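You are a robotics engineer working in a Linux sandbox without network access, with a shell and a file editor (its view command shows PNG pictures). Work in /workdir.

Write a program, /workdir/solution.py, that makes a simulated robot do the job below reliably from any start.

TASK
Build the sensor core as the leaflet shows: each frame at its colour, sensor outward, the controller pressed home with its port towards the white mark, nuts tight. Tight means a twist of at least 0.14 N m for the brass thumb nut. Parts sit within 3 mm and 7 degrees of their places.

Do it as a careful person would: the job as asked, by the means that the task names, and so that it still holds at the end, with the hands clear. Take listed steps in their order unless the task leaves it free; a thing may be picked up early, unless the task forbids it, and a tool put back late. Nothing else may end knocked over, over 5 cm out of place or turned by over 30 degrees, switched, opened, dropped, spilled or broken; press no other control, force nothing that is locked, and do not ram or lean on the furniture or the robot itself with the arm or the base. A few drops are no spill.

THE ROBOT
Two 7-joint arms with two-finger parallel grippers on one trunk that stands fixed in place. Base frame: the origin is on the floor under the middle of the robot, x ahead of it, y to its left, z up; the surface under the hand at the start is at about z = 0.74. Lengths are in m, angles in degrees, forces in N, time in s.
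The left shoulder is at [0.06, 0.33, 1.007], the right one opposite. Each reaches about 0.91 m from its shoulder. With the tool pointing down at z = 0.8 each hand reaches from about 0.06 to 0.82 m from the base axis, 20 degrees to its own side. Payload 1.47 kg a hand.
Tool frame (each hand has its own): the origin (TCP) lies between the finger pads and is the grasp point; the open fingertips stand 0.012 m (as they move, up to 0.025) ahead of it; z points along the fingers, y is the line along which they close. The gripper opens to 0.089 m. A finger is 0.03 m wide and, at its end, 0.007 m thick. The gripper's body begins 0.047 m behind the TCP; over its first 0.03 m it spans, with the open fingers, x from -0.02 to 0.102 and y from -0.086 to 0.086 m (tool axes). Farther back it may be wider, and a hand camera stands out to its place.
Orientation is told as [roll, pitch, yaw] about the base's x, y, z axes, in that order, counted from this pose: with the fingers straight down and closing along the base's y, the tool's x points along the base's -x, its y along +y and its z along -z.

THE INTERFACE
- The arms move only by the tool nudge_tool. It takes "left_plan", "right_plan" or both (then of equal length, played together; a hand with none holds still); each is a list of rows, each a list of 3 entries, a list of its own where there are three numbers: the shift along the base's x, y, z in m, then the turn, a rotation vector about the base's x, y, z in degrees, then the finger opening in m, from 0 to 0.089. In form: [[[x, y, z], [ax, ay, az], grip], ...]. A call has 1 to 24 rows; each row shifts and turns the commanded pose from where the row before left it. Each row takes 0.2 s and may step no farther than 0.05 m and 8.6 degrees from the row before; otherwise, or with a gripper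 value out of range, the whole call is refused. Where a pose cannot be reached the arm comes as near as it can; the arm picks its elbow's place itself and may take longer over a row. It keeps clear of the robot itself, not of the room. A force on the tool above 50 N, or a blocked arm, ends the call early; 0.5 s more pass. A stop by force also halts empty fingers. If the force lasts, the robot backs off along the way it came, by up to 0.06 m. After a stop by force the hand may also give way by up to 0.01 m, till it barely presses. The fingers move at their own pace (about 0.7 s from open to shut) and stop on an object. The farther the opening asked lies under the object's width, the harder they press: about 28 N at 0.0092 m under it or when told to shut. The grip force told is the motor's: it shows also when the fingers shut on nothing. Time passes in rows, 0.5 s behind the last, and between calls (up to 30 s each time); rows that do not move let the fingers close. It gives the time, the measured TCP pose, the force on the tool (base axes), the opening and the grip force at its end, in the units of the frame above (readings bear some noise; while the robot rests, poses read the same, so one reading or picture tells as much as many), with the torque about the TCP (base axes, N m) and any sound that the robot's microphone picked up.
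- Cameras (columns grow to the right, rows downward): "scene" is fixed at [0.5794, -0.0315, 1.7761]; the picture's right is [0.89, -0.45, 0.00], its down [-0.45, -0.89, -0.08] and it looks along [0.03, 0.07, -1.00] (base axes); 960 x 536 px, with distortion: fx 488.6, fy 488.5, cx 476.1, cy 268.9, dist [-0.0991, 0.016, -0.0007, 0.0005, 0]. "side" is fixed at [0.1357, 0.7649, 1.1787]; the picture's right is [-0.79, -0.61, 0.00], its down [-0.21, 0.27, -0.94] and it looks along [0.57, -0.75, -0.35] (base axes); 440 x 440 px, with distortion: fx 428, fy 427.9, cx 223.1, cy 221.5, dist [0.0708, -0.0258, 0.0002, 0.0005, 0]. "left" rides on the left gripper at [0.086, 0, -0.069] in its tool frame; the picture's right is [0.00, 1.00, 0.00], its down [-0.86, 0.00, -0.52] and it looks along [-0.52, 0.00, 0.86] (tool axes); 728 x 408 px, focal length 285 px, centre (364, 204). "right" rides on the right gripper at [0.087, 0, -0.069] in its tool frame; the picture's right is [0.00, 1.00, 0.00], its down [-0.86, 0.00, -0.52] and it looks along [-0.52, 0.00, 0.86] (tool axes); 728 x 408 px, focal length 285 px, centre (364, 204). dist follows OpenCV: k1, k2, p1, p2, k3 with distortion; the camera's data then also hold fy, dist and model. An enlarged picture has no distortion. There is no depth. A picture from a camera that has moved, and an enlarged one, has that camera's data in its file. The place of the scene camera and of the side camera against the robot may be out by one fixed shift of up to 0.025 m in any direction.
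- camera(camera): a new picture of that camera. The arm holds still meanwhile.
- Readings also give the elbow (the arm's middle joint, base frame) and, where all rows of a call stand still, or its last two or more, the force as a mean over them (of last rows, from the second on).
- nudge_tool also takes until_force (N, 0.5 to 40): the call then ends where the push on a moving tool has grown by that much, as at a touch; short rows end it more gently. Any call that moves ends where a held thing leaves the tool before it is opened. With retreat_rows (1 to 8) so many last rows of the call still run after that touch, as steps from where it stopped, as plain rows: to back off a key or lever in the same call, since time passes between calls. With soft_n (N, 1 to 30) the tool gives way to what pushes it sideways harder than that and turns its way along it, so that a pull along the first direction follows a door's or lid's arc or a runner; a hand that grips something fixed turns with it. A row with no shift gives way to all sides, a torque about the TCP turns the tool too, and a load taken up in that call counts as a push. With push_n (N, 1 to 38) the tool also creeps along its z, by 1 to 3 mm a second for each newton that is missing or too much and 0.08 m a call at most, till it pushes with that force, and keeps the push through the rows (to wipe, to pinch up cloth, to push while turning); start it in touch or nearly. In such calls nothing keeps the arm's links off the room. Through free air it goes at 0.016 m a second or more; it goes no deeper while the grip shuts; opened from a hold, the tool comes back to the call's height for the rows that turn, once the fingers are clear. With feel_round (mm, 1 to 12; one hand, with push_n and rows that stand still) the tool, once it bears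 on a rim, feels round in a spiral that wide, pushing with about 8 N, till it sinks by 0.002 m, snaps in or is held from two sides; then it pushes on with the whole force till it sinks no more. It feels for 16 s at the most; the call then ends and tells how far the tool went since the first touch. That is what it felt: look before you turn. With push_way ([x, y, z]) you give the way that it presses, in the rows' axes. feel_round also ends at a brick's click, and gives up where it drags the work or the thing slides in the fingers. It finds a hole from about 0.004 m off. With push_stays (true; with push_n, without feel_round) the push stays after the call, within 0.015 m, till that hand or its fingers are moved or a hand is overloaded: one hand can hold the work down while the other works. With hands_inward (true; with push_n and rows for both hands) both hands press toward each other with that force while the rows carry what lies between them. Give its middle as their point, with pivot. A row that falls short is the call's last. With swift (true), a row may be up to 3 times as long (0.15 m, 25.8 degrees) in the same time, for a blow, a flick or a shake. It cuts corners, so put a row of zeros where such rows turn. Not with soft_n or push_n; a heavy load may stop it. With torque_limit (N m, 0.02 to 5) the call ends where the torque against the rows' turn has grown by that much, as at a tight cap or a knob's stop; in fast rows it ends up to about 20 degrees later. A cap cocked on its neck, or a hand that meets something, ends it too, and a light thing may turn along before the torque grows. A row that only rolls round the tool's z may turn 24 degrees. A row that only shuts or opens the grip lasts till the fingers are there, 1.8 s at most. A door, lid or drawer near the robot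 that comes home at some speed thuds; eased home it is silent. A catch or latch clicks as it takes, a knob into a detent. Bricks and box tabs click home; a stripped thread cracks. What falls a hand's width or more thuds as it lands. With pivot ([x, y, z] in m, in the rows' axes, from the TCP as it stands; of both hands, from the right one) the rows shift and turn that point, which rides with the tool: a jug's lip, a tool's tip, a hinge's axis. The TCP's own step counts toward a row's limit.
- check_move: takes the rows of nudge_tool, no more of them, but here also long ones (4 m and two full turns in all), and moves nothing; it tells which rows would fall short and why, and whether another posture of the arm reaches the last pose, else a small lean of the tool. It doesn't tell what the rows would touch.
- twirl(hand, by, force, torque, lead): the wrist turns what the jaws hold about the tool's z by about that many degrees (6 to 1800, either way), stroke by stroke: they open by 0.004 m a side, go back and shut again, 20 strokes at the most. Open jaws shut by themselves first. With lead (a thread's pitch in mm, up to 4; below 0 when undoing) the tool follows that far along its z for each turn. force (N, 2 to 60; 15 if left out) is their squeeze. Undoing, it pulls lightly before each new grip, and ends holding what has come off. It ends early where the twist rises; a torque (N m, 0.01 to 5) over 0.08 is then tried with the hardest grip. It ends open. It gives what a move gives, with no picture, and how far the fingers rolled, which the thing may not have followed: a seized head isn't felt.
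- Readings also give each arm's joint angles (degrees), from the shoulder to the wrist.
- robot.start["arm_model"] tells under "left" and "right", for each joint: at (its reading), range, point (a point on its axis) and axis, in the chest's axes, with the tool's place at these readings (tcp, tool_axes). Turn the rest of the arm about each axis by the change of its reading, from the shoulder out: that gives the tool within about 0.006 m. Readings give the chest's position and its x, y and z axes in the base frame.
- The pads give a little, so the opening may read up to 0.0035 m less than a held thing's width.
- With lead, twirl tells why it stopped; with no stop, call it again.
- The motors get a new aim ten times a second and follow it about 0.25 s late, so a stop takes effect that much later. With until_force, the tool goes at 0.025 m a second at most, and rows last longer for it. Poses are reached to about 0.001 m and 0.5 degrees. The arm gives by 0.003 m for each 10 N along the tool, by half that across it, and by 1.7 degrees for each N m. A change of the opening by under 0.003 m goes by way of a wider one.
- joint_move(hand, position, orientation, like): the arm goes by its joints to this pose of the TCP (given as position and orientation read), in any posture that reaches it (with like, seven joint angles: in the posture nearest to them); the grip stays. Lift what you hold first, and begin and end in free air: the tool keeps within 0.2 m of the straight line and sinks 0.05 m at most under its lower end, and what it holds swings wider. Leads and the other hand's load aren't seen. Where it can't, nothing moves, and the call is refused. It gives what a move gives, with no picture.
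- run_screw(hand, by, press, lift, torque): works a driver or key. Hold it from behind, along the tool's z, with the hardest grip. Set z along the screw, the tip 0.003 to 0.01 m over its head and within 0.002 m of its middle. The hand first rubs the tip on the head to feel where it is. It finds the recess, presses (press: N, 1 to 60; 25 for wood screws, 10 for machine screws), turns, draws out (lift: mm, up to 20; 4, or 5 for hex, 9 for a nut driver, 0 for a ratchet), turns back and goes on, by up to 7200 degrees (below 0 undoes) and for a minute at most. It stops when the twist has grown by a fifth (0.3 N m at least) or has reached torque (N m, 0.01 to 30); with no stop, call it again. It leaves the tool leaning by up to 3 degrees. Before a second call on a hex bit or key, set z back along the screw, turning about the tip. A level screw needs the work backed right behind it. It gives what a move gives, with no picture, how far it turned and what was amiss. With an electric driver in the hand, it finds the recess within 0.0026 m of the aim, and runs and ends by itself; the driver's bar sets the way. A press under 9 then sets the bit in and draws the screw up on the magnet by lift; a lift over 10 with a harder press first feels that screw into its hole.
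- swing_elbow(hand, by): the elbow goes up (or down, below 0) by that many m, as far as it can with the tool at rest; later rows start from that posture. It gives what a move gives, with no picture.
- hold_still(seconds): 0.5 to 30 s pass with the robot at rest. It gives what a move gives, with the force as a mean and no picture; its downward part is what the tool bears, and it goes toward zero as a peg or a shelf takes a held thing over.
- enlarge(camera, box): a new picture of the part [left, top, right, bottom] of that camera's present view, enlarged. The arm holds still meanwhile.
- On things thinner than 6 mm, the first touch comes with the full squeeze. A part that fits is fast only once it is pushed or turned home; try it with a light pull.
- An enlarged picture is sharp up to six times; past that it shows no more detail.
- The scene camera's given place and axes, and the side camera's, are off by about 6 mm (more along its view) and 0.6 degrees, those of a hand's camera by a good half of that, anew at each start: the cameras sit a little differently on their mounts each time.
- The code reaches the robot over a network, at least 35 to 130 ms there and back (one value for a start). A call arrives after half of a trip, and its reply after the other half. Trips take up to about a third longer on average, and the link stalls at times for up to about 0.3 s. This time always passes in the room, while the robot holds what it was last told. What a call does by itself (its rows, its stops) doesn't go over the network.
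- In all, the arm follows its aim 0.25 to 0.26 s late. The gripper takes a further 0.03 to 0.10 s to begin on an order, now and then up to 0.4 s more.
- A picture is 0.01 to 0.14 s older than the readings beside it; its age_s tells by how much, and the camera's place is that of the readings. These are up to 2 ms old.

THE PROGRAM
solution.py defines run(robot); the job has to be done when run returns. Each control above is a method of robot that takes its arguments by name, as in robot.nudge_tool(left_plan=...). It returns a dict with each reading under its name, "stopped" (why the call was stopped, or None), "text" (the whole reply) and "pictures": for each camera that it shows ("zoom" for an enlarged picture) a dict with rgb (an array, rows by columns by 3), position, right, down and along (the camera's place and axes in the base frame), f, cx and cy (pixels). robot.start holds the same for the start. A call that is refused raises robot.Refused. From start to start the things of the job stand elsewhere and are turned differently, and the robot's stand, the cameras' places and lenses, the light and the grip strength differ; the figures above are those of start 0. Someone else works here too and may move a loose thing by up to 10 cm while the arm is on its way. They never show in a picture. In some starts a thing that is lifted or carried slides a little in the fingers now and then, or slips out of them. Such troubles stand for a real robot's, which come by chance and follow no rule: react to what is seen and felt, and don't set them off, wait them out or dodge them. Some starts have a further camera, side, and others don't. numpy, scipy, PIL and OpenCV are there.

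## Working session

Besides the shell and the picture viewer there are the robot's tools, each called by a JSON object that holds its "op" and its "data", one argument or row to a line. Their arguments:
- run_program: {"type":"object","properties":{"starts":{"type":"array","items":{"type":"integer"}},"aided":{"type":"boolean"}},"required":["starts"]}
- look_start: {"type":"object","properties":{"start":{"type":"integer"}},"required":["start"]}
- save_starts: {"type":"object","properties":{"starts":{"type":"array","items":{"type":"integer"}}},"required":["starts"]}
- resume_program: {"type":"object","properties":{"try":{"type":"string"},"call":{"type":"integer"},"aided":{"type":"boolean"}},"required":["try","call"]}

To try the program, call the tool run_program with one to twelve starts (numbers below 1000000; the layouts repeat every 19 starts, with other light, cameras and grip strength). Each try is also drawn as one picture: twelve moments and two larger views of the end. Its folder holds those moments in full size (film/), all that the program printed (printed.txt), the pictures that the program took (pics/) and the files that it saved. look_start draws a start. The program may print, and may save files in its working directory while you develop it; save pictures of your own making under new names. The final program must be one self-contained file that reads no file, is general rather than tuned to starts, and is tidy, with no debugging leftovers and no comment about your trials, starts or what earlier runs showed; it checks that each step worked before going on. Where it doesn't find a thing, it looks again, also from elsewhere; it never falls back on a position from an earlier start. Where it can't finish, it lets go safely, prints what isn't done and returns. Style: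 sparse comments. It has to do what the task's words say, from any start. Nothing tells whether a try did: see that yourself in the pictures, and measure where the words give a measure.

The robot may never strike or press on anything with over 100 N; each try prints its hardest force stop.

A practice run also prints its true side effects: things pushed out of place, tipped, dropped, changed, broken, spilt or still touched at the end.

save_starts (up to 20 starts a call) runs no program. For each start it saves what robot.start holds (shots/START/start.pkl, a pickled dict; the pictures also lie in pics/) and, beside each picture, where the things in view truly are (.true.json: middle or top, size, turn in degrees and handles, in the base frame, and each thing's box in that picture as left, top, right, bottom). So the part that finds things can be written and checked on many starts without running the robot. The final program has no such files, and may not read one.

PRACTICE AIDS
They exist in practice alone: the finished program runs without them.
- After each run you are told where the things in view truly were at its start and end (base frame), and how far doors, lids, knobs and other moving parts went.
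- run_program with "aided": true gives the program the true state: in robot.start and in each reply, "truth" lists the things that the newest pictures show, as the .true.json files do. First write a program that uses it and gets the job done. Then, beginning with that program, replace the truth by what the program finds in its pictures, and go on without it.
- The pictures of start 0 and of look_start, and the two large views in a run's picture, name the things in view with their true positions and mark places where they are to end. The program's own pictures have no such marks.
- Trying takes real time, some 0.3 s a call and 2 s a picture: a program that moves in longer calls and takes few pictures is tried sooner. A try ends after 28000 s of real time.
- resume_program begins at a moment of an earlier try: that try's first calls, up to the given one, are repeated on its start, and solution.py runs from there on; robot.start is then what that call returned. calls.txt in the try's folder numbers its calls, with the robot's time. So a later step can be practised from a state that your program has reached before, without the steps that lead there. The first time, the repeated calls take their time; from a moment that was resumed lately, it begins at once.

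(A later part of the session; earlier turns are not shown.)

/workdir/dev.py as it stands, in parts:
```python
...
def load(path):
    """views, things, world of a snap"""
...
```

```bash
cd /workdir && cat dbg.py dev.py pz.py truth.py; ls runs; nproc
```

```text
# ---- debugging
import pickle, time, os
_D = {"b": None, "n": 0, "t0": time.time()}
def _f(w):
    if isinstance(w, Thing): return f"<{w.kind.name} {_f(w.T)} s{w.score:.2f}>"
    if isinstance(w, np.ndarray) and w.shape == (4, 4):
        t = np.degrees(np.arccos(np.clip(w[2, 2], -1, 1)))
        return f"({w[0,3]*1e3:.1f},{w[1,3]*1e3:.1f},{w[2,3]*1e3:.1f}|{heading(w[:3,0]):.1f}" + (f" t{t:.1f})" if t > .05 else ")")
    if isinstance(w, np.ndarray): return "[" + " ".join(f"{v:.1f}" if abs(v) > 1 else f"{v:.2f}" for v in w.ravel()) + "]"
    if isinstance(w, (list, tuple)): return "[" + " ".join(map(_f, w)) + "]"
    if isinstance(w, Pinch): return f"w{w.width}"
    if isinstance(w, float): return f"{w:.3g}"
    return str(w)
def note(*words):
    b = _D["b"]
    with open("log.txt", "a") as f:
        f.write((f"{b.arms[0].readings['time']:.0f} #{_D['calls']} " if b else "") + " ".join(map(_f, words)) + "\n")
def keep(tag, **data):
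    _D["n"] += 1
    pickle.dump(data, open(f"k{_D['n']:03d}_{tag}.pkl", "wb"))
def snap(tag, views, things, others=()):
    _D["n"] += 1
    ims = []
    for v in views:
        im = (255 * (v.rgb[..., ::-1] / 255.) ** .75).astype(np.uint8)
        for group, col in ((others, (0, 255, 255)), (things, (255, 0, 255))):
            for t in group:
                hid = [o.body for o in _D["b"].things if o.kind is not t.kind or norm(o.middle - t.middle) > .025]
                for p in v.outline(*t.body, hid, 250)[1]: cv2.circle(im, tuple(((p - .5) * 16).astype(int)), 12, col, -1, cv2.LINE_AA, 4)
        ims.append(im)
    cv2.imwrite(f"k{_D['n']:03d}_{tag}.jpg", np.hstack(ims) if len(ims) < 3 else np.vstack([np.hstack(ims[:3]), np.hstack(ims[3:])]), [1, 88])
    data = dict(views=[dict(jpg=cv2.imencode(".jpg", v.rgb, [1, 96, 7, 0x111111])[1], f=v.f, cx=v.centre[0], cy=v.centre[1], camera=v.camera,
                            hiders=[(s.solids, T) for s, T in v.hiders]) for v in views],
                things=[(t.kind.name, t.T) for t in things], world=[(t.kind.name, t.T, t.seated, t.measured) for t in _D["b"].things])
    pickle.dump(data, open(f"k{_D['n']:03d}_{tag}.pkl", "wb"))
    note(f"  snap k{_D['n']:03d}_{tag}")
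class _Count:
    def __init__(s, r): s._r = r
    def __getattr__(s, k):
        a = getattr(s._r, k)
        if k in ("start", "Refused"): return a
        def g(**kw):
            _D["calls"] += 1
            r = a(**kw)
            for line in r.get("text", "").split("\n"):
                if any(w in line for w in ("sound", "heard", "click", "thud", "microphone", "crack", "slid", "left the")): note("SOUND", line, [k for k in r if not k.startswith(("left", "right"))])
            if "right_elbow" in r:
                with open("poses.txt", "a") as f:
                    f.write(repr((_D["calls"], k, {n: r[n] for n in r if n.startswith(("left_", "right_")) or n in ("time", "stopped")}, kw)) + "\n")
            return r
        return g
def begin(b):
    _D["b"], _D["calls"] = b, 0
    b.robot = _Count(b.robot)
    for a in b.arms: a.robot = b.robot
import glob,pickle,inspect,time
for f in sorted(glob.glob('/workdir/src/[a-y]_*.py')): exec(compile(open(f).read(),f,'exec'))
exec(open('/workdir/dbg.py').read())
def note(*w): print(*map(_f,w))
def snap(*a): pass
np.set_printoptions(suppress=True,linewidth=170,precision=3)
def given(pic,off=0):
    u,_,vt=np.linalg.svd(np.array([pic['right'],pic['down'],pic['along']]).T)
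    return pose(u@vt,np.array(pic['position'])-off)
def draw(view,items,crop=True,scale=1,hiders=(),size=None):
    im=(255*(view.rgb[...,::-1]/255.)**.7).astype(np.uint8);us=[]
    for sh,T in items:
        _,u,n,_=view.outline(sh,T,hiders);us.append(u)
    U=np.vstack(us) if us else np.zeros((0,2))
    x0=y0=0
    if crop and len(U):
        x0,y0=np.maximum(U.min(0)-25,0).astype(int);x1,y1=(U.max(0)+25).astype(int);im=im[y0:y1,x0:x1]
    if size: scale=min(size[0]/im.shape[1],size[1]/im.shape[0])
    im=cv2.resize(im,None,fx=scale,fy=scale,interpolation=cv2.INTER_CUBIC)
    for p in U: cv2.circle(im,tuple((((p-[x0,y0])*scale-.5)*16).astype(int)),16,(255,0,255),-1,cv2.LINE_AA,4)
    return im
def tile(ims,out,cols):
    h=max(i.shape[0] for i in ims);w=max(i.shape[1] for i in ims)
    M=np.zeros((((len(ims)+cols-1)//cols)*h,cols*w,3),np.uint8)
    for k,i in enumerate(ims): M[(k//cols)*h:(k//cols)*h+i.shape[0],(k%cols)*w:(k%cols)*w+i.shape[1]]=i
    cv2.imwrite(out,M)
def show(T): return f"{np.round(T[:3,3]*1e3,2)} yaw {heading(T[:3,0]):.2f} z {np.round(T[:3,2],3)}"
def dims(builder,sets,free,reaches=(1.2,.8,.5,.4,.3),**fixed):
    """sets: list of [T,views,play]; fits named dimensions"""
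    par={k:v.default for k,v in inspect.signature(builder).parameters.items()};par.update(fixed);p0=dict(par)
    for reach in np.array(reaches)*MM:
        sh=builder(**par);D=[(builder(**{**par,k:par[k]+1e-4}).table[:,:3]-sh.table[:,:3])/1e-4 for k in free]
        rows=[];ns=len(sets)
        for i,(T,views,play) in enumerate(sets):
            for v in views:
                P,N,o,w=v.match(sh,T,reach);loc=apply(inv(T),P)
                ix=((loc[:,None]-sh.table[None,:,:3])**2).sum(-1).argmin(1)
                J=np.zeros((len(P),6*ns));J[:,6*i:6*i+6]=twist_rows(P,N,T[:3,3],np.eye(3))
                rows.append(np.c_[J,np.array([((d[ix]@T[:3,:3].T)*N).sum(1) for d in D]).T,o,w])
        rows=np.vstack(rows)
        st=np.r_[np.concatenate([1/(np.array(s[2],float)*[MM,MM,MM,1,1,1])**2 for s in sets]),np.ones(len(free))*.25]
        x=robust_solve(rows[:,:-2],rows[:,-2],rows[:,-1],reach,st,np.r_[np.zeros(6*ns),[par[k]-p0[k] for k in free]])
        for i,s in enumerate(sets): s[0]=twisted(s[0],x[6*i:6*i+6],s[0][:3,3],np.eye(3))
        for k,d in zip(free,x[6*ns:]): par[k]+=d
    print(builder.__name__,{k:round(float(par[k]),2) for k in free})
    return builder(**par),par
def V(d): return View(d,d['camera'].copy())
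def multi(pairs,views,reaches=(5,3,2,1.2,.8,.5)):
    """mount calibration from several level things"""
    n=len(pairs);st=1/np.array([0.02,0.02,0.002,0.5,0.5,10]*n+[.005]*3+[.6]*3)**2
    g=[v.camera for v in views];x=np.zeros(6*n+6);now=[T for _,T in pairs]
    for reach in np.array(reaches)*MM:
        rows=[]
        for i,(sh,T) in enumerate(pairs):
            for v in views:
                P,N,o,w=v.match(sh,now[i],reach,[(pairs[j][0],now[j]) for j in range(n) if j!=i])
                J=np.zeros((len(P),6*n));J[:,6*i:6*i+6]=twist_rows(P,N,T[:3,3],np.eye(3))
                rows.append(np.c_[J,-twist_rows(P,N,v.eye,v.camera[:3,:3]),o,w])
        rows=np.vstack(rows);x=x+robust_solve(rows[:,:-2],rows[:,-2],rows[:,-1],reach,st,x)
        now=[twisted(T,x[6*i:6*i+6],T[:3,3],np.eye(3)) for i,(_,T) in enumerate(pairs)];m=pose(rot(x[-3:]),x[-6:-3])
        for v,c in zip(views,g): v.camera=c@m
    return m,now
from truth import truth
def scene_view(s):
    p=pickle.load(open(f'/workdir/shots/{s}/start.pkl','rb'))['pictures']['scene']
    K=np.array([[p['f'],0,p['cx']-.5],[0,p.get('fy',p['f']),p['cy']-.5],[0,0,1]])
    K2=np.array([[2*p['f'],0,2*p['cx']-.5],[0,2*p['f'],2*p['cy']-.5],[0,0,1]]);h,w=p['rgb'].shape[:2]
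    m=cv2.initUndistortRectifyMap(K,np.array(p.get('dist',[0]*5),float),None,K2,(2*w,2*h),cv2.CV_32FC1)
    return View(dict(rgb=cv2.remap(p['rgb'],*m,cv2.INTER_CUBIC),f=2*p['f'],cx=2*p['cx'],cy=2*p['cy']),given(p))
def true_pose(t):
    c=np.array(t['centre'])*1e3;n=t['name']
    if 'sensor' in n: return n.split()[0],at(*c,t['yaw'])@pose(rot(EX*90))
    k={'core base':'base','black corner post':'post','orange battery pack':'battery','drive motor':'motor','green deck board':'deck','top frame':'top','brass thumb nut':'nut'}[n]
    return k,at(c[0],c[1],t['foot_top_z'][0]*1e3,t['yaw'])
def load(path):
    """views, things, world of a snap"""
    d=pickle.load(open(path,'rb'));views=[]
    for v in d['views']:
        hid=[]
        for solids,T in v['hiders']:
            s=Shape();s.solids=solids;hid.append((s,T))
        views.append(View(dict(rgb=cv2.imdecode(v['jpg'],1),f=v['f'],cx=v['cx'],cy=v['cy']),v['camera'],hid))
    K={k.name:k for k in [BASE,BATTERY,MOTOR,DECK,CONTROLLER,POSTS,TOP,NUT,STAND,RACK,*FRAMES.values()]}
    return views,[Thing(K[n],T) for n,T in d['things']],[Thing(K[n],T,0.6,m,s) for n,T,s,m in d['world']]
import json
def pic(path):
    d=json.load(open(path.replace('.png','.json')));d['rgb']=cv2.imread(path)[...,::-1].copy()
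    return View(d,given(d))
def anchor(view,shape,T,hiders=()):
    """corrects a view's camera so that the shape is at T"""
    _,P,_,_=None,None,None,None
    mid=apply(T,shape.middle)
    f=sweep(shape,[turned(T,EZ*a,mid) for a in(-2,0,2)],[view],grid(.03,.0015),.0015,hiders,keep=3)
    s,P=max((fit(shape,P,[view],(9,9,9,2,2,2),hiders=hiders,reaches=(2.5,1.6,1,.6,.4,.3)) for _,P in f),key=lambda f:f[0])
    view.camera=T@inv(P)@view.camera
    return s
def ortho(view,T,x0,x1,y0,y1,z,ppm=12):
    x,y=np.meshgrid(np.arange(x0,x1,1/ppm),np.arange(y1,y0,-1/ppm))
    u=view.project(apply(T,np.stack([x,y,np.full_like(x,z)],-1)*MM))
    im=cv2.remap(view.rgb,(u-.5).astype(np.float32),None,cv2.INTER_CUBIC)
    im=(255*(im[...,::-1]/255.)**.55).astype(np.uint8)
    for a in range(int(np.ceil(x0/5))*5,int(x1),5):
        c=int((a-x0)*ppm);cv2.line(im,(c,0),(c,8),(0,255,255));cv2.putText(im,str(a),(c-8,20),0,.35,(0,255,255))
    for a in range(int(np.ceil(y0/5))*5,int(y1),5):
        c=int((y1-a)*ppm);cv2.line(im,(0,c),(8,c),(0,255,255));cv2.putText(im,str(a),(10,c+4),0,.35,(0,255,255))
    return im
import sys,numpy as np
run,side=sys.argv[1],sys.argv[2];a,b=int(sys.argv[3]),int(sys.argv[4])
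for l in open(f'runs/{run}/poses.txt'):
    n,k,r,kw=eval(l)
    if a<=n<=b and (side+'_plan' in kw or kw.get('hand')==side):
        print(n,k[:5],len(kw.get(side+'_plan',[])),np.round(r[side+'_position'],2),np.round(r[side+'_orientation']).astype(int),np.round(r[side+'_joint angles']).astype(int),np.round(r[side+'_elbow'],3),(r['stopped'] or '')[30:90])
import json,glob
def truth(s):
    out={}
    for f in sorted(glob.glob(f'/workdir/shots/{s}/pics/*.true.json')):
        d=json.load(open(f))
        for t in (d if isinstance(d,list) else d.get('things',d)):
            out[(t['name'],tuple(t['centre']))]=t
    return list(out.values())
if __name__=='__main__':
    ab={'core base':'B','yellow sensor frame':'Y','blue sensor frame':'Bl','orange battery pack':'bat','drive motor':'mot','green deck board':'dk','top frame':'top','brass thumb nut':'n','black corner post':'p'}
    for s in range(19):
        L=[];np_=0
        for t in truth(s):
            n=ab.get(t['name'])
            if n is None:
                if 'sensor frame' in t['name']: continue
                n=t['name']
            if n=='p':
                np_+=1
                if np_>1: continue
            c=t['centre'];L.append(f"{n}({c[0]*100:.0f},{c[1]*100:.0f}"+(f",z{c[2]*1000-740:.0f}" if n=='n' else '')+(f"|{t['yaw']:.0f}" if n not in('n','Bl','top') else '')+(f" T{t['tilt']}" if t['tilt']>3 else '')+")")
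        print(s,' '.join(L))
002_start0
003_start0
004_start0
005_start3
006_start3
007_start3
008_start7
009_start7
010_start1
010_start2
010_start4
011_start3
011_start7
012_start3
012_start5
012_start7
012_start9
013_start7
014_start3
014_start5
014_start8
014_start9
015_start3
015_start8
015_start9
016_start8
017_start3
017_start8
017_start9
2
```

```bash
cd /workdir && ls runs/017_start9 | head -20; ls runs/017_start9 | wc -l; cut -c1-190 runs/017_start9/log.txt | grep -v '^[a-z]' | grep -v snap | grep -v '   feel\|   slide\|  peck\|  plug' | head -230
```

```text
calls.txt
film
film.png
k001_overview.pkl
k002_survey.jpg
k002_survey.pkl
k003_calib.jpg
k003_calib.pkl
k004_frames.jpg
k004_frames.pkl
k005_pick.jpg
k005_pick.pkl
k006_calib.jpg
k006_calib.pkl
k007_wide.jpg
k007_wide.pkl
k008_close.jpg
k008_close.pkl
k009_pick.jpg
k009_pick.pkl
214
8 #10 noticed <base (563.4,78.5,740.0|16.7) s0.78>
8 #10 noticed <stand (576.3,290.6,740.0|-16.3) s0.67>
8 #10 noticed <rack (571.0,284.1,740.0|164.3) s0.66>
8 #10 noticed <top frame (742.4,346.4,740.0|103.7) s0.71>
8 #10 noticed <deck (714.4,-155.3,750.0|-86.0) s0.87>
8 #10 noticed <battery (767.2,162.3,740.0|-41.0) s0.77>
8 #10 noticed <motor (575.3,476.5,740.0|87.9) s0.80>
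8 #10 noticed <controller (708.9,46.3,740.0|51.7) s0.72>
8 #10 noticed <nut (480.2,-314.0,740.0|0.2) s0.92>
8 #10 noticed <nut (680.8,-16.9,740.0|-0.0) s0.91>
8 #10 noticed <nut (384.3,-144.7,740.0|-0.1) s0.91>
8 #10 noticed <nut (586.2,-139.7,740.0|0.3) s0.90>
54 #36 calibrated left (-2.6,1.0,-2.4|0.4) (567.3,82.1,740.0|16.6) [0.84 0.83 0.85 0.83 0.81 0.80]
71 #44 frames [<yellow frame (595.4,351.3,785.2|163.8 t89.0) s0.60> <red frame (583.0,309.0,785.2|164.0 t88.6) s0.60> <green frame (570.7,266.3,785.1|163.9 t88.9) s0.60> <blue frame (558.4,2
71 #44 core to [0.0326 (540.0,50.0,740.0|16.6)]
80 #48 before pick 0.848 [0.14 -0.06 -0.01]
88 #52 at grasp [-0.00 -0.00 0.00] [-0.07 -0.12 -0.13] [-0.20 -0.50 0.50]
89 #53 gripped 6.8 [-0.20 0.10 -0.70]
93 #55 lifted 7.1 [0.20 0.30 -7.4]
102 #58 stop left stopped in row 10 (left hand): the force on the tool changed by as much as was asked; the commanded pose now lies on the row's line, as far along as the tool got [0.30 0.40
102 #58 laid [0.00 -0.00 -0.00] [0.07 0.12 -0.10] [0.30 0.40 -5.9]
150 #91 calibrated right (-3.4,0.6,-2.2|-0.0 t0.2) (537.6,50.1,740.0|16.7) [0.84 0.75 0.84 0.78 0.80 0.79]
150 #91 ==== step battery
177 #102 located <battery (766.8,163.9,739.5|-40.4 t0.9) s0.74> from [<battery (766.1,164.0,740.0|-39.5) s0.74>] was <battery (771.1,165.8,740.0|-41.0) s0.77>
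177 #102 grasp left 67 w27.4 (764.9,165.6,769.9|-40.4 t173.0) 115
186 #107 before pick 0.874 [0.11 0.55 -0.00]
194 #110 at grasp [-0.00 -0.00 -0.00] [0.07 -0.07 -0.13] [-0.20 -0.20 -0.10]
195 #111 gripped 28.1 [0.20 0.80 0.40]
199 #113 lifted 28.1 [0.70 0.90 -1.2]
226 #131 core <base (537.8,50.4,739.9|16.7) s0.84> [0.23 0.30 -0.08]
226 #131 in hand 0.76 [0.63 0.00 -0.08] [0.15 0.77 0.67]
242 #149 core <base (537.7,50.1,739.9|16.7) s0.87> [-0.17 -0.31 -0.01]
242 #149 confirm <battery (543.7,32.0,747.4|16.6 t1.3) s0.81> [0.63 -0.05 0.04] [0.17 -1.3 -0.09]
242 #149 ==== step motor
259 #157 located <motor (577.9,472.0,739.7|87.6 t1.4) s0.68> from [<motor (577.9,471.3,740.0|87.5) s0.74>] was <motor (579.2,480.1,740.0|87.9) s0.80>
259 #157 grasp left 38 w34.8 (577.9,471.7,771.2|-2.4 t180.0) 430
264 #161 before pick 0.815 [0.47 -0.25 -0.00]
274 #167 at grasp [-0.00 -0.00 0.00] [0.21 0.19 0.14] [0.20 0.60 0.20]
276 #168 gripped 34.5 [-0.40 -0.50 0.00]
279 #170 lifted 34.5 [-0.10 0.30 -0.10]
308 #189 core <base (538.1,50.3,739.9|16.7) s0.84> [0.42 0.17 -0.06]
308 #189 in hand 0.58 [-0.82 -0.17 0.89] [-0.14 0.11 -0.24]
324 #207 core <base (537.9,50.4,739.8|16.7) s0.85> [-0.20 0.12 -0.04]
324 #207 confirm <motor (532.5,68.8,746.8|16.7 t0.2) s0.71> [0.10 -0.32 -0.50] [-0.23 -0.01 0.02]
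324 #207 ==== step deck
356 #226 located <deck (715.6,-145.9,749.4|-86.0 t0.8) s0.90> from [<deck (715.3,-145.9,750.0|-85.9) s0.87>] was <deck (718.3,-151.7,750.0|-86.0) s0.87>
356 #226 grasp right 47 w29 (715.7,-145.9,777.9|-86.0 t180.0) 790
361 #230 before pick 0.806 [-0.27 0.07 0.01]
368 #232 at grasp [0.00 0.00 -0.00] [0.01 -0.10 -0.20] [-0.50 -0.20 0.70]
369 #233 gripped 29.2 [-0.70 1.2 -0.50]
372 #235 lifted 29.2 [0.80 0.00 -0.80]
394 #247 core <base (538.0,50.3,739.8|16.8) s0.82> [0.11 -0.06 0.01]
394 #247 in hand 0.66 [-0.00 0.06 -0.12] [0.09 0.23 -0.28]
409 #264 core <base (538.0,50.5,739.8|16.7) s0.86> [-0.04 0.12 0.01]
409 #264 confirm <deck (537.8,50.4,779.9|16.6 t0.1) s0.86> [-0.14 -0.02 -0.27] [-0.08 -0.14 -0.15]
409 #264 ==== step controller
436 #277 located <controller (709.4,50.1,739.9|51.2 t0.4) s0.82> from [<controller (709.2,50.2,740.0|51.5) s0.73>] was <controller (709.2,50.1,740.0|51.4) s0.72>
436 #277 grasp left 66 w29.1 (707.8,48.1,769.5|51.2 t173.0) 173
442 #281 before pick 0.867 [0.04 0.27 0.00]
452 #287 at grasp [0.00 0.00 -0.00] [0.22 -0.05 0.05] [0.40 0.10 0.60]
453 #288 gripped 29.1 [0.30 -0.40 -0.50]
457 #290 lifted 29.1 [0.20 -0.50 -0.10]
481 #308 core <base (537.8,50.4,739.8|16.7) s0.88> [-0.13 -0.09 0.01]
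481 #308 in hand 0.66 [0.40 -0.25 -0.95] [0.01 0.89 -0.14]
504 #329   press [0.82 -0.23 6.8] [0.00 0.00 0.00]
505 #330   press [0.72 -0.03 4.4] [0.80 0.10 -0.60]
506 #331   press [0.02 0.37 1.5] [0.40 0.60 0.00]
507 #332   press [0.24 0.23 0.34] [-1.00 0.60 3.6]
508 #333   press [0.19 0.28 0.24] [-0.80 -0.40 6.2]
509 #334   press [0.30 -0.47 -0.46] [-2.9 1.00 11.7]
510 #335   press [0.39 -0.31 -1.6] [-6.6 4.0 16.2]
511 #336   press [0.45 -0.34 -1.8] [-6.5 4.5 18.5]
512 #337   press [0.45 -0.50 -2.1] [-7.9 4.3 23.0]
513 #338   press [0.45 -0.41 -2.7] [-8.0 3.6 24.0]
514 #339   press [0.38 -0.40 -3.0] [-8.6 6.4 29.6]
520 #346 core <base (537.8,50.2,739.9|16.7) s0.88> [-0.06 -0.13 0.02]
520 #346 confirm <controller (538.0,50.6,783.0|16.7 t2.3) s0.58> [0.35 0.29 -1.7] [-0.03 -2.3 0.04]
520 #346 ==== step post
550 #360 located <post (728.2,346.5,748.3|103.9 t1.5) s0.34> from [<post (725.6,344.6,748.0|108.9) s0.34> <post (710.4,329.2,748.0|149.9) s0.27>] was <post (609.9,310.5,748.0|-16.3) s0.60>
567 #369 located <post (710.5,312.8,748.2|88.6 t2.4) s0.14> from [<post (711.6,315.6,748.0|87.3) s0.34> <post (595.6,257.3,748.0|-9.9) s0.25>] was <post (596.4,264.4,748.0|-16.3) s0.60>
580 #378 located <post (569.0,275.6,748.0|56.7 t0.4) s0.16> from [<post (569.4,275.1,748.0|56.3) s0.31> <post (562.0,120.7,748.0|48.0) s0.26>] was <post (582.9,218.4,748.0|-16.3) s0.60>
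583 #385 noticed <post (630.0,-152.8,748.0|90.6) s0.83>
583 #385 noticed <post (632.9,-202.0,748.0|3.2) s0.77>
583 #385 noticed <post (638.9,-300.8,748.0|93.0) s0.73>
583 #385 noticed <post (635.8,-251.4,748.0|91.2) s0.69>
598 #393 located <post (628.6,-147.4,748.0|93.1 t0.2) s0.83> from [<post (628.7,-147.2,748.0|91.0) s0.75>] was <post (630.0,-152.8,748.0|90.6) s0.83>
598 #393 grasp right 46 w17.8 (628.7,-147.3,833.0|93.1 t180.0) 898
604 #397 before pick 0.882 [0.16 -0.02 -0.00]
609 #400 at grasp [0.00 0.00 -0.00] [-0.21 0.09 -0.25] [0.00 -0.70 -0.50]
610 #401 gripped 18 [0.60 -0.90 0.90]
614 #403 lifted 18 [0.20 0.10 0.00]
630 #413 core <base (537.8,50.3,739.9|16.7) s0.86> [0.03 0.06 -0.00]
630 #413 in hand 0.7 [0.60 -0.04 -0.33] [-0.32 -0.53 0.50]
664 #445 core <base (537.8,50.2,739.9|16.8) s0.84> [0.04 -0.10 0.01]
664 #445 confirm <post (569.3,109.4,747.7|17.2 t0.2) s0.65> [0.18 0.63 -0.65] [0.23 -0.03 0.41]
664 #445 ==== step post
680 #454 located <post (631.5,-195.3,747.3|3.3 t0.2) s0.84> from [<post (631.4,-195.1,748.0|2.0) s0.75>] was <post (631.3,-194.8,748.0|4.2) s0.77>
680 #454 grasp right 43 w17.8 (631.5,-195.2,832.3|93.3 t180.0) 775
686 #458 before pick 0.882 [0.24 -0.30 0.00]
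693 #462 at grasp [0.00 0.00 -0.00] [0.01 -0.10 0.21] [-0.10 0.50 0.80]
694 #463 gripped 18.1 [0.80 0.40 0.70]
698 #465 lifted 18.1 [0.40 0.10 -0.40]
714 #476 core <base (537.8,50.5,739.9|16.8) s0.84> [-0.04 0.27 0.00]
714 #476 in hand 0.63 [0.09 0.18 -1.3] [0.22 -0.04 0.60]
747 #505 core <base (538.0,50.3,739.9|16.8) s0.84> [0.26 -0.21 -0.02]
747 #505 confirm <post (479.7,82.1,747.5|-72.3 t0.1) s0.66> [-0.32 0.38 -0.91] [0.06 0.10 0.88]
747 #505 ==== step post
765 #517 located <post (637.3,-291.2,747.4|93.4 t0.1) s0.86> from [<post (637.1,-290.8,748.0|94.0) s0.84>] was <post (637.4,-290.8,748.0|95.4) s0.73>
765 #517 grasp right 41 w17.8 (637.3,-291.1,832.4|93.4 t180.0) 509
771 #522 before pick 0.861 [0.39 -0.03 0.00]
777 #526 at grasp [-0.00 -0.00 -0.00] [0.19 0.11 0.02] [1.00 1.8 -0.50]
778 #527 gripped 18.2 [-0.60 -1.1 -0.90]
782 #529 lifted 18.2 [0.90 -0.10 0.10]
800 #541 core <base (537.8,50.5,739.8|16.6) s0.86> [-0.21 0.22 -0.00]
800 #541 in hand 0.65 [0.70 -0.00 -1.1] [0.20 -0.67 0.27]
834 #572 core <base (537.9,50.4,739.8|16.7) s0.84> [0.03 -0.05 -0.00]
834 #572 confirm <post (506.5,-8.0,747.5|15.9 t0.2) s0.64> [0.09 0.05 -0.88] [-0.15 0.14 -0.89]
834 #572 ==== step post
852 #583 located <post (634.2,-243.2,747.8|93.3 t0.2) s0.85> from [<post (634.3,-243.0,748.0|92.7) s0.82>] was <post (634.2,-243.5,748.0|92.8) s0.69>
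852 #583 grasp right 44 w17.8 (634.2,-243.1,832.8|93.3 t180.0) 644
859 #589 before pick 0.89 [0.27 -0.08 -0.00]
865 #592 at grasp [0.00 -0.00 -0.00] [-0.11 0.10 0.07] [-0.40 -0.10 0.40]
866 #593 gripped 18.3 [0.30 0.70 -0.30]
869 #595 lifted 18.3 [-0.50 0.00 -0.10]
886 #606 core <base (537.8,50.2,739.8|16.6) s0.87> [-0.08 -0.25 0.00]
886 #606 in hand 0.7 [0.34 0.03 -0.51] [-0.11 -0.36 0.43]
921 #637 core <base (537.8,50.5,739.9|16.7) s0.80> [0.01 0.30 0.01]
921 #637 confirm <post (596.1,19.3,747.8|16.7 t0.4) s0.65> [-0.08 0.35 -0.52] [-0.33 0.23 0.02]
921 #637 ==== step blue frame
944 #649 located <blue frame (558.2,224.0,785.8|-16.2 t91.1) s0.83> from [<blue frame (558.6,224.1,785.1|-16.1 t88.9) s0.78>] was <blue frame (558.4,223.8,785.1|163.8 t88.9) s0.60>
944 #649 grasp left 37 w2 (557.9,223.0,838.1|-16.2 t178.9) 277
950 #653 before pick 0.738 [-0.20 0.01 -0.00]
955 #656 at grasp [-0.00 -0.00 -0.00] [-0.17 -0.05 -0.12] [0.80 0.40 0.60]
956 #657 gripped 1.9 [-0.10 -0.90 0.10]
960 #659 lifted 1.9 [0.80 0.20 -0.10]
983 #676 core <base (537.6,50.2,739.9|16.8) s0.86> [-0.23 -0.33 -0.01]
983 #676 in hand 0.63 [1.8 0.10 -1.4] [-0.24 -0.05 -0.58]
1012 #702 core <base (537.8,50.3,739.8|16.8) s0.83> [0.24 0.18 -0.01]
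1012 #702 confirm <blue frame (493.1,37.4,790.1|-73.5 t89.9) s0.74> [-0.52 0.21 -0.47] [-0.07 -0.24 -0.36]
1012 #702 ==== step green frame
1028 #710 located <green frame (570.4,266.2,785.7|-16.1 t91.2) s0.81> from [<green frame (570.6,266.1,785.1|-16.0 t88.9) s0.78>] was <green frame (570.7,266.3,785.1|163.9 t88.9) s0.60>
1028 #710 grasp left 40 w2 (570.1,265.2,837.9|-16.1 t178.8) 184
1033 #714 before pick 0.695 [-0.07 -0.14 -0.00]
1040 #719 at grasp [-0.00 -0.00 0.00] [0.05 -0.01 0.09] [0.10 0.50 0.00]
1041 #720 gripped 2 [0.10 0.10 -0.40]
1044 #722 lifted 2 [-0.70 -0.10 -0.70]
1070 #741 core <base (537.6,50.5,739.8|16.7) s0.86> [-0.16 0.15 -0.00]
1070 #741 in hand 0.79 [0.66 0.14 -1.0] [-0.06 0.46 -0.47]
1100 #769 core <base (537.9,50.3,739.8|16.7) s0.85> [0.29 -0.19 -0.03]
1100 #769 confirm <green frame (524.9,94.8,790.4|-163.8 t90.3) s0.54> [-0.35 0.62 -0.62] [0.36 -0.51 0.29]
1100 #769 ==== step red frame
1115 #777 located <red frame (582.6,308.7,785.7|-16.1 t91.3) s0.82> from [<red frame (582.7,308.2,785.2|-15.8 t88.6) s0.76>] was <red frame (583.0,309.0,785.2|164.0 t88.6) s0.60>
1115 #777 grasp left 41 w2 (582.3,307.6,838.0|-16.1 t178.7) 181
1120 #781 before pick 0.706 [-0.30 -0.27 0.00]
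1127 #786 at grasp [0.00 -0.00 -0.00] [-0.06 -0.09 0.08] [1.4 -0.30 0.20]
1128 #787 gripped 2.1 [0.00 0.20 0.00]
1132 #789 lifted 2.1 [0.40 -0.60 -0.70]
1157 #808 core <base (537.6,50.4,739.8|16.8 t0.1) s0.85> [-0.37 0.09 0.00]
1157 #808 in hand 0.65 [0.30 0.03 -0.89] [0.03 -0.16 -0.30]
1186 #835 core <base (537.6,50.4,739.8|16.8 t0.1) s0.83> [-0.00 -0.01 0.02]
1186 #835 confirm <red frame (551.4,4.7,790.6|16.7 t89.4) s0.52> [0.08 0.79 0.75] [-0.63 -0.10 0.11]
1186 #835 ==== step yellow frame
1205 #844 located <yellow frame (595.4,350.6,786.1|-16.2 t91.3) s0.78> from [<yellow frame (595.6,350.4,785.2|-15.6 t89.0) s0.77>] was <yellow frame (595.4,351.3,785.2|163.8 t89.0) s0.60>
1205 #844 grasp left 44 w2 (595.1,349.4,838.4|-16.2 t178.7) 180
1210 #848 before pick 0.741 [-0.18 -0.05 -0.00]
1218 #855 at grasp [-0.00 -0.00 -0.00] [-0.15 0.15 -0.02] [0.50 -0.30 1.1]
1219 #856 gripped 2.2 [-0.30 -0.90 -0.20]
1223 #858 lifted 2.2 [-0.40 -0.70 0.40]
1249 #877 core <base (537.4,50.2,739.9|16.7 t0.2) s0.80> [-0.15 -0.19 0.01]
1249 #877 in hand 0.7 [0.41 -0.03 -0.53] [0.30 -0.29 0.04]
1279 #905 core <base (537.9,50.1,739.9|16.7 t0.3) s0.79> [0.45 -0.07 0.01]
1279 #905 confirm <yellow frame (582.6,63.3,790.8|106.7 t90.6) s0.00> [-0.22 0.99 -0.41] [0.57 0.08 -0.47]
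1279 #905 ==== step top frame
1305 #916 located <top frame (742.3,344.6,740.1|104.0 t0.4) s0.73> from [<top frame (742.3,344.7,740.0|104.0) s0.74>] was <top frame (742.1,344.6,740.0|103.8) s0.71>
1305 #916 grasp left 44 w22 (742.3,344.5,775.1|-31.0 t180.0) 652
1315 #921 before pick 0.905 [0.36 0.07 -0.03]
1323 #925 at grasp [0.00 0.00 -0.00] [-0.02 -0.22 -0.25] [0.10 -0.20 0.00]
1324 #926 gripped 22.2 [-0.20 -0.10 0.50]
1328 #928 lifted 22.2 [0.00 -0.60 -1.3]
1350 #945 core <base (537.7,50.2,739.9|16.8 t0.6) s0.77> [-0.17 0.12 -0.00]
1350 #945 in hand 0.75 [-0.36 -0.02 -0.02] [-0.05 0.02 0.18]
1374 #971 core <base (537.7,50.3,739.9|16.7 t1.0) s0.82> [-0.00 0.06 -0.01]
1374 #971 confirm <top frame (538.1,50.0,831.9|106.7 t0.1) s0.50> [-0.38 -0.30 -0.41] [0.09 0.04 -0.01]
1374 #971 ==== step nut
1397 #985 located <nut (487.5,-300.7,740.6|-0.2 t0.6) s0.90> from [<nut (487.6,-300.6,740.0|1.0) s0.89> <nut (487.6,-300.6,740.0|3.4) s0.88> <nut (488.5,-301.7,752.2|-0.1 t180.0) s0.73>] was
1397 #985 grasp right 48 w22 (482.5,-300.6,769.6|-0.2 t180.0) 1938
1412 #990 before pick 0.79 [-0.32 -0.06 0.00]
1422 #995 at grasp [0.00 -0.00 0.00] [0.00 -0.00 -0.03] [-0.10 -0.40 -0.30]
1423 #996 gripped 21.4 [0.00 0.60 0.10]
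1427 #998 lifted 21.4 [-0.10 -0.60 -1.2]
1445 #1009 core <base (537.6,50.4,739.9|16.8 t1.8) s0.78> [-0.07 0.13 0.00]
1445 #1009 in hand 0.71 [0.38 -0.15 -0.17] [0.03 -1.6 0.03]
1449 #1011   nut -2.5 [0.32 -0.07] [-0.14 -0.29 0.08] [0.00 0.00 0.00]
1450 #1012   nut -1.7 [0.69 0.79] [-0.06 -0.35 0.08] [-0.30 -0.80 0.30]
1450 #1013   nut -0.9 [-0.56 0.19] [0.13 0.15 0.10] [1.1 -0.90 0.90]
1451 #1014   nut 1 [-0.36 -0.01] [0.13 0.15 0.10] [0.70 0.00 -0.70]
1452 #1015   nut 1.8 [-0.56 0.09] [0.13 0.15 0.10] [0.30 -0.50 0.30]
1453 #1016   nut 3.1 [0.60 -0.38] [0.07 0.07 0.10] [0.40 -1.1 0.20]
1454 #1017   nut 3.9 [0.00 0.03] [-0.15 0.28 0.10] [0.20 -1.1 -0.50]
1454 #1018   nut 3.8 [0.04 0.07] [-0.23 0.35 0.10] [-0.20 -1.5 2.1]
1455 #1019   nut 4 [0.04 -0.01] [-0.29 0.13 0.19] [-1.5 -2.6 3.6]
1456 #1020   nut 4 [0.04 -0.01] [-0.29 0.13 0.19] [-2.1 -2.6 4.7]
1514 #1021 twirl [-5.0 -4.0 -3.6] [-0.35 -0.36 -0.02] 174 None time: 1514.5
1573 #1022 twirl [-4.1 -4.8 -1.8] [-0.54 -1.1 0.46] 174 None time: 1573.0
1610 #1023 twirl [-6.0 -2.9 -0.87] [-0.77 -2.0 37.4] 211 the twist at the wrist rose to the torque asked for time: 1610.0
1616 #1030 core <base (538.1,51.7,739.9|17.5 t3.1) s0.76> [0.49 1.3 0.00]
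1616 #1030 confirm <nut (569.2,110.8,835.2|47.8 t5.4) s0.77> [-0.01 -0.08 0.28] [-0.22 -0.65 0.29]
1616 #1030 ==== step nut
1642 #1042 located <nut (682.3,-11.3,740.7|2.6 t1.0) s0.90> from [<nut (682.5,-11.3,740.0|3.4) s0.87> <nut (682.5,-11.3,740.0|-0.9) s0.86> <nut (683.9,-12.0,752.2|-0.3 t180.0) s0.73>] was <n
1642 #1042 grasp right 56 w22 (678.1,-13.9,769.7|32.6 t180.0) 1851
1658 #1047 before pick 0.795 [0.04 -0.14 0.00]
1667 #1051 at grasp [-0.00 -0.00 0.00] [0.14 -0.03 0.19] [0.50 -0.50 -0.70]
1668 #1052 gripped 21.8 [0.40 0.40 0.50]
1672 #1054 lifted 21.8 [0.60 0.20 0.10]
1688 #1064 core <base (538.2,51.7,739.9|17.7 t5.3) s0.70> [0.11 -0.00 -0.00]
1688 #1064 in hand 0.63 [0.15 -0.00 0.46] [0.00 1.6 -0.00]
1692 #1067   nut -1.8 [-0.23 -0.56] [-0.00 0.03 0.02] [0.00 0.00 0.00]
1692 #1068   nut -0.4 [-0.13 -0.26] [-0.00 0.03 0.02] [0.80 0.60 -0.50]
1693 #1069   nut 0.2 [0.20 -0.42] [-0.08 0.10 0.02] [0.40 1.6 0.50]
1694 #1070   nut 1.5 [-0.33 0.84] [-0.00 0.03 0.02] [1.1 1.4 -0.40]
1695 #1071   nut 2.6 [-0.13 0.74] [-0.00 0.03 0.02] [0.00 0.90 -0.40]
1696 #1072   nut 3.4 [-0.14 0.52] [-0.15 0.03 -0.07] [-1.9 2.5 0.90]
1696 #1073   nut 3.4 [-0.24 0.52] [-0.15 0.03 -0.07] [-1.7 3.1 1.00]
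1697 #1074   nut 3.4 [-0.21 0.56] [-0.22 0.09 -0.07] [-2.0 1.7 1.7]
1698 #1075   nut 3.4 [-0.17 0.49] [-0.29 0.16 -0.07] [-0.80 3.9 3.2]
1699 #1076   nut 3.4 [-0.17 0.49] [-0.29 0.16 -0.07] [-2.7 3.3 4.8]
1749 #1077 twirl [4.0 3.8 -4.7] [-3.1 -3.8 -179.6] -2.68 None time: 1749.3
1808 #1078 twirl [4.1 4.0 -3.3] [-3.4 -3.9 -179.4] -2.5 None time: 1807.6
1852 #1079 twirl [-3.9 -1.1 -2.6] [0.80 0.28 32.4] 209 the twist at the wrist rose to the torque asked for time: 1852.2
1858 #1086 core <base (537.5,51.1,739.9|18.6 t9.2) s0.67> [-0.70 -0.62 -0.00]
```

```bash
cd /workdir && python3 truth.py; cat runs/017_start9/printed.txt | head -30; head -20 runs/017_start9/calls.txt
```

```text
0 B(62,12|-177) Y(59,37|11) Bl(61,24) p(66,-10|-90) bat(65,-1|-163) mot(77,44|158) dk(77,-17|-90) top(78,29) n(42,-3,z6) n(47,-8,z6) n(58,-23,z10 T45)
1 B(59,-11|-79) Y(42,21|26) Bl(48,9) p(46,-17|-98) bat(42,-2|81) mot(62,1|-180) dk(70,-34|-94) top(62,20) n(41,-16,z14) n(61,-22,z6) n(40,-26,z14)
2 B(54,10|-38) Y(50,36|-1) Bl(49,22) p(61,-10|-89) bat(74,8|-20) mot(71,-8|-171) dk(74,-17|-62) top(73,36) n(47,-6,z6) n(51,-18,z6 T180) n(49,-24,z6)
3 B(42,12|-79) Y(51,40|-2) Bl(51,27) p(58,-9|-93) bat(48,-0|-117) mot(56,7|-57) dk(73,-13|-86) top(64,35) n(42,-11,z6) n(36,-8,z6) n(42,-33,z6)
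4 B(48,7|-154) Y(59,35|-28) Bl(52,24) p(62,-8|-89) bat(70,-28|-177) mot(70,21|177) dk(76,-10|-62) top(72,31) n(41,-10,z6) n(47,-20,z6) n(54,-18,z10 T48)
5 B(41,14|65) Y(45,42|21) Bl(50,30) p(53,-7|-96) bat(70,-3|131) mot(74,21|159) dk(68,-14|-115) top(67,36) n(71,15,z6) n(54,0,z6) n(46,-8,z14)
6 B(62,-3|97) Y(44,25|35) Bl(51,14) p(63,-23|-93) bat(42,-1|156) mot(66,27|161) dk(76,-28|-59) top(73,15) n(57,-14,z6) n(40,-16,z6) n(57,-32,z14)
7 B(69,2|-106) Y(55,27|2) Bl(56,14) p(66,-20|-90) bat(60,-46|-93) mot(76,-17|83) dk(82,-28|-68) top(74,25) n(56,-11,z6) n(48,-12,z6) n(59,-26,z14)
8 B(44,8|137) Y(45,38|-26) Bl(39,26) p(57,-4|-86) bat(72,-3|-39) mot(55,51|-77) dk(69,-14|-64) top(65,30) n(41,-12,z6) n(39,-5,z6) n(54,-14,z14)
9 B(57,8|17) Y(60,35|-16) Bl(56,22) p(63,-15|-87) bat(77,16|-41) mot(58,47|88) dk(72,-15|-86) top(74,34) n(68,-1,z6) n(59,-13,z14) n(39,-14,z6)
10 B(57,7|176) Y(45,38|9) Bl(47,25) p(59,-11|-99) bat(75,-26|147) mot(44,11|-175) dk(70,-13|-120) top(66,26) n(42,-11,z6) n(42,-5,z6) n(52,-20,z14)
11 B(42,6|-80) Y(52,36|-11) Bl(50,23) p(53,-15|-111) bat(74,-21|-101) mot(60,-3|-169) dk(62,-24|-109) top(69,21) n(60,-12,z6) n(47,-16,z14) n(45,-22,z14)
12 B(60,2|-87) Y(49,34|21) Bl(54,22) p(61,-15|-90) bat(47,-2|172) mot(71,-14|-64) dk(76,-23|-101) top(72,25) n(38,-9,z6) n(53,-24,z10 T53) n(50,-16,z6)
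13 B(50,4|-132) Y(50,36|6) Bl(51,23) p(58,-12|-86) bat(66,-34|-48) mot(71,-10|21) dk(70,-21|-106) top(64,27) n(36,-1,z6) n(45,-15,z6) n(55,-20,z14)
14 B(50,16|50) Y(59,42|-32) Bl(52,30) p(62,-6|-81) bat(68,9|6) mot(75,31|165) dk(76,-13|-103) top(74,41) n(46,-1,z6) n(59,-14,z14) n(43,-7,z6)
15 B(52,12|-117) Y(52,38|4) Bl(53,25) p(57,-14|-83) bat(34,-4|4) mot(66,20|63) dk(66,-16|-74) top(68,44) n(39,9,z6) n(52,-1,z6) n(59,-4,z6)
16 B(50,-9|43) Y(46,21|31) Bl(53,10) p(49,-25|-90) bat(64,-1|172) mot(68,-16|142) dk(68,-31|-96) top(69,24) n(58,-29,z6) n(44,-30,z14) n(59,-34,z6)
17 B(51,12|-147) Y(54,37|0) Bl(54,24) p(57,-9|-92) bat(71,-6|90) mot(46,43|-114) dk(68,-17|-116) top(66,36) n(54,0,z6) n(38,-4,z6) n(39,-15,z6)
18 B(50,3|-55) Y(46,35|3) Bl(47,22) p(56,-12|-89) bat(71,-5|-32) mot(57,17|-153) dk(71,-24|-91) top(64,32) n(49,-12,z14) n(31,-7,z6) n(32,-22,z6)
UNCONFIRMED yellow frame
UNCONFIRMED nut
Trying again: the base is no longer where it was
Trying again: the base is no longer where it was
Trying again: the base is no longer where it was
Trying again: the base is no longer where it was
Trying again: the base is no longer where it was
Not done: the nut is not in its place
1 2.6 s joint_move
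2 4.7 s joint_move
3 6.5 s joint_move
4 8.3 s nudge_tool
5 8.3 s enlarge
6 8.5 s enlarge
7 8.6 s enlarge
8 8.7 s enlarge
9 8.8 s enlarge
10 8.9 s enlarge
11 23.8 s nudge_tool
12 25.1 s joint_move
13 26.1 s nudge_tool
14 27.2 s hold_still
15 27.3 s enlarge
16 29.0 s joint_move
17 30.7 s nudge_tool
18 31.8 s hold_still
19 31.9 s enlarge
20 34.9 s nudge_tool
```

```bash
cd /workdir && python3 pz.py 017_start8 right 0 40; python3 pz.py 016_start8 right 0 12; cat runs/017_start8/printed.txt; python3 - <<'E'
import pickle,numpy as np
np.set_printoptions(suppress=True,precision=3,linewidth=160)
for s in range(19):
    d=pickle.load(open(f'shots/{s}/start.pkl','rb'))
    print(s,np.round(d['right_position'],2),np.round(d['right_orientation']),np.round(d['right_joint angles']),np.round(d['right_elbow'],3),'|',np.round(d['left_position'],2),np.round(d['left_joint angles']))
print(d['arm_model']['right'])
E
```

```text
2 joint 0 [ 0.43 -0.17  1.05] [ 0  1 -4] [  53  -16  -27  118   -6   78 -147] [ 0.056 -0.373  1.302] was blocked (forearm on something outside); the commanded po
3 joint 0 [ 0.43 -0.17  1.05] [ 1  1 -4] [  22  -14    1  118    1   77 -154] [ 0.038 -0.338  1.306] 
4 nudge 6 [ 0.33 -0.29  1.02] [  0   0 -32] [   9  -41   -1  142   -1   79 -140] [-0.089 -0.355  1.264]  the arm was blocked (forearm on something outside); the com
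Not done: the right hand did not get there
0 [ 0.38 -0.1   1.08] [0. 0. 0.] [  48.  -17.  -10.  115.   -3.   82. -142.] [ 0.04  -0.363  1.302] | [0.41 0.22 1.07] [  83.  -40.  -47.  122.  -28.   88. -135.]
1 [ 0.38 -0.27  1.08] [0. 0. 0.] [  73.  -45.  -40.  125.  -27.   93. -139.] [ 0.042 -0.509  1.24 ] | [0.38 0.09 1.09] [  42.  -14.   -4.  112.   -1.   82. -142.]
2 [ 0.43 -0.16  1.03] [0. 0. 0.] [  83.  -23.  -50.  120.  -18.   76. -140.] [ 0.088 -0.419  1.292] | [0.43 0.18 1.05] [  37.  -16.  -12.  120.   -4.   76. -154.]
3 [ 0.45 -0.12  0.99] [0. 0. 0.] [  36.   -7.   -8.  120.   -1.   66. -151.] [ 0.078 -0.326  1.304] | [0.45 0.24 0.99] [  79.  -30.  -56.  127.  -26.   72. -145.]
4 [ 0.38 -0.1   1.07] [0. 0. 0.] [  50.  -17.  -12.  116.   -4.   80. -141.] [ 0.045 -0.367  1.302] | [0.41 0.22 1.08] [  37.  -23.  -15.  120.   -6.   83. -157.]
5 [ 0.49 -0.07  0.98] [0. 0. 0.] [   9.    6.   23.  108.   -3.   67. -147.] [ 0.136 -0.297  1.294] | [0.42 0.34 1.03] [  70.  -47.  -51.  127.  -35.   88. -148.]
6 [ 0.43 -0.27  1.08] [0. 0. 0.] [  90.  -46.  -53.  116.  -36.   95. -137.] [ 0.1   -0.524  1.232] | [0.37 0.12 1.09] [  61.  -22.  -22.  117.   -8.   84. -139.]
7 [ 0.41 -0.22  1.03] [ 0. -0.  0.] [  79.  -36.  -47.  126.  -26.   81. -138.] [ 0.071 -0.475  1.266] | [0.43 0.17 1.05] [  40.  -16.  -14.  120.   -4.   76. -154.]
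8 [ 0.44 -0.15  1.06] [0. 0. 0.] [  56.  -13.  -27.  115.   -6.   77. -149.] [ 0.067 -0.362  1.304] | [0.46 0.2  1.  ] [  82.  -22.  -57.  123.  -20.   70. -146.]
9 [ 0.43 -0.16  1.07] [ 0. -0.  0.] [  85.  -23.  -50.  114.  -18.   82. -140.] [ 0.093 -0.415  1.292] | [0.48 0.24 1.02] [  68.  -17.  -50.  120.  -14.   72. -157.]
10 [ 0.42 -0.19  1.08] [0. 0. 0.] [  59.  -21.  -31.  117.  -11.   82. -149.] [ 0.052 -0.4    1.294] | [0.43 0.26 1.05] [  69.  -31.  -46.  123.  -22.   81. -148.]
11 [ 0.42 -0.19  1.01] [0. 0. 0.] [  81.  -30.  -50.  126.  -23.   76. -139.] [ 0.081 -0.451  1.279] | [0.37 0.13 1.08] [  61.  -23.  -22.  119.   -8.   82. -138.]
12 [ 0.4  -0.22  1.08] [0. 0. 0.] [  78.  -36.  -44.  119.  -24.   88. -139.] [ 0.069 -0.478  1.267] | [0.42 0.2  1.08] [  38.  -20.  -15.  117.   -5.   82. -155.]
13 [ 0.44 -0.14  1.01] [0. 0. 0.] [  83.  -16.  -51.  120.  -14.   71. -142.] [ 0.096 -0.386  1.296] | [0.42 0.2  1.04] [  38.  -21.  -16.  125.   -6.   75. -155.]
14 [ 0.46 -0.08  0.98] [0. 0. 0.] [  27.   -1.    6.  115.    0.   66. -148.] [ 0.1   -0.304  1.301] | [0.4  0.23 1.08] [  83.  -42.  -46.  120.  -29.   91. -135.]
15 [ 0.44 -0.14  1.05] [0. 0. 0.] [  83.  -18.  -50.  115.  -14.   77. -142.] [ 0.093 -0.392  1.296] | [0.38 0.26 1.08] [  76.  -46.  -42.  124.  -29.   93. -137.]
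16 [ 0.35 -0.3   1.09] [-0. -0.  0.] [  57.  -45.  -32.  126.  -22.   94. -148.] [-0.013 -0.491  1.245] | [0.45 0.09 1.03] [  29.   -4.    2.  111.    0.   73. -149.]
17 [ 0.45 -0.12  1.  ] [0. 0. 0.] [  36.   -7.   -8.  119.   -1.   68. -151.] [ 0.083 -0.325  1.305] | [0.4  0.24 1.07] [  36.  -27.  -16.  124.   -7.   82. -158.]
18 [ 0.41 -0.21  1.05] [ 0. -0.  0.] [  80.  -33.  -47.  122.  -24.   82. -138.] [ 0.074 -0.463  1.27 ] | [0.44 0.15 1.03] [  40.  -12.  -13.  118.   -3.   73. -152.]
{'at': [79.8, -33.26, -46.73, 122.37, -23.8, 82.5, -138.52], 'range': [[-175.0, 175.0], [-116.0, 118.0], [-175.0, 175.0], [-3.0, 181.0], [-175.0, 175.0], [-95.0, 178.0], [-175.0, 175.0]], 'point': [[0.06, -0.33, 0.0], [0.06, -0.33, 0.0], [0.0315, -0.4882, 0.245], [0.0745, -0.4653, 0.2647], [0.3566, -0.2577, 0.2905], [0.3566, -0.2577, 0.2905], [0.4136, -0.2074, 0.1936]], 'axis': [[0.0, 0.0, 1.0], [-0.9842, 0.1771, 0.0], [-0.0972, -0.5398, 0.8362], [-0.5668, 0.7206, 0.3993], [0.743, 0.6565, -0.1301], [-0.6622, 0.7493, -0.0008], [0.0009, -0.0003, -1.0]], 'slides': [False, False, False, False, False, False, False], 'tcp': [0.4137, -0.2075, 0.0438], 'tool_axes': [[-1.0, 0.0002, -0.0009], [0.0002, 1.0, -0.0003], [0.0009, -0.0003, -1.0]]}Traceback (most recent call last):
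  File "/workdir/pz.py", line 3, in <module>
    for l in open(f'runs/{run}/poses.txt'):
             ~~~~^^^^^^^^^^^^^^^^^^^^^^^^^
FileNotFoundError: [Errno 2] No such file or directory: 'runs/016_start8/poses.txt'
```

```bash
cd /workdir && ls runs/*/k001_overview.pkl; cat t9.py t10.py t11.py | head -120
```

```text
runs/011_start3/k001_overview.pkl
runs/011_start7/k001_overview.pkl
runs/012_start3/k001_overview.pkl
runs/012_start5/k001_overview.pkl
runs/012_start7/k001_overview.pkl
runs/014_start3/k001_overview.pkl
runs/014_start5/k001_overview.pkl
runs/015_start3/k001_overview.pkl
runs/015_start8/k001_overview.pkl
runs/015_start9/k001_overview.pkl
runs/017_start3/k001_overview.pkl
runs/017_start9/k001_overview.pkl
from dev import *
ims=[]
for s in range(19):
    v=scene_view(s);k=260
    y,x=np.meshgrid(np.arange(-.15,-.85,-1/k),np.arange(1.05,0.1,-1/k))
    u=v.project(np.stack([x,y,np.full_like(x,.74)],-1))
    im=cv2.remap(v.rgb,(u-.5).astype(np.float32),None,cv2.INTER_LINEAR)
    im=(255*(im[...,::-1]/255.)**.7).astype(np.uint8).copy()
    for yy in(-.5,-.6,-.7):
        c=int((-.15-yy)*k)
        for r in range(0,im.shape[0],12): im[r:r+2,c]=(0,0,255)
    for xx in(.8,.9):
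        r=int((1.05-xx)*k);im[r,::8]=(255,0,0)
    cv2.putText(im,str(s),(3,14),0,.5,(255,0,255));ims.append(im)
tile(ims,'v/a.jpg',7)
from dev import *
class R: pass
for s in (0,3,5,14,17):
    r=R();r.start=pickle.load(open(f'shots/{s}/start.pkl','rb'));b=Builder(r);a=b.arms[1]
    print(a.elbow(a.T),a.read('elbow'))
from dev import *
ims=[]
for n in ('053','061'):
    views,(t,),world=load(f'runs/015_start3/k{n}_close.pkl')
    hid=[o.body for o in world if norm(o.middle-t.middle)<.2 and o.kind is not t.kind]
    for T in (t.T,turned(t.T,EZ*180,t.T[:3,3])):
        for v in views:
            print(n,round(agreement(t.kind.shape,T,[v],hid),2),' '.join(f"{'+' if w else '-'}{l:.1f}" for w,l in v.colours(t.kind.shape,T,hid)))
    for v in views:
        ims.append(draw(v,[t.body],hiders=hid,size=(480,400)))
        u=v.project(apply(t.T,np.array([p for _,p in t.kind.shape.marks])[:8]));tn=sample(v.tones,u[None])[0]-v.grey
        print(np.round(np.degrees(np.arctan2(tn[:,2],tn[:,1]))),np.hypot(tn[:,1],tn[:,2]),tn[:,0])
tile(ims,'v/a.jpg',4)
```

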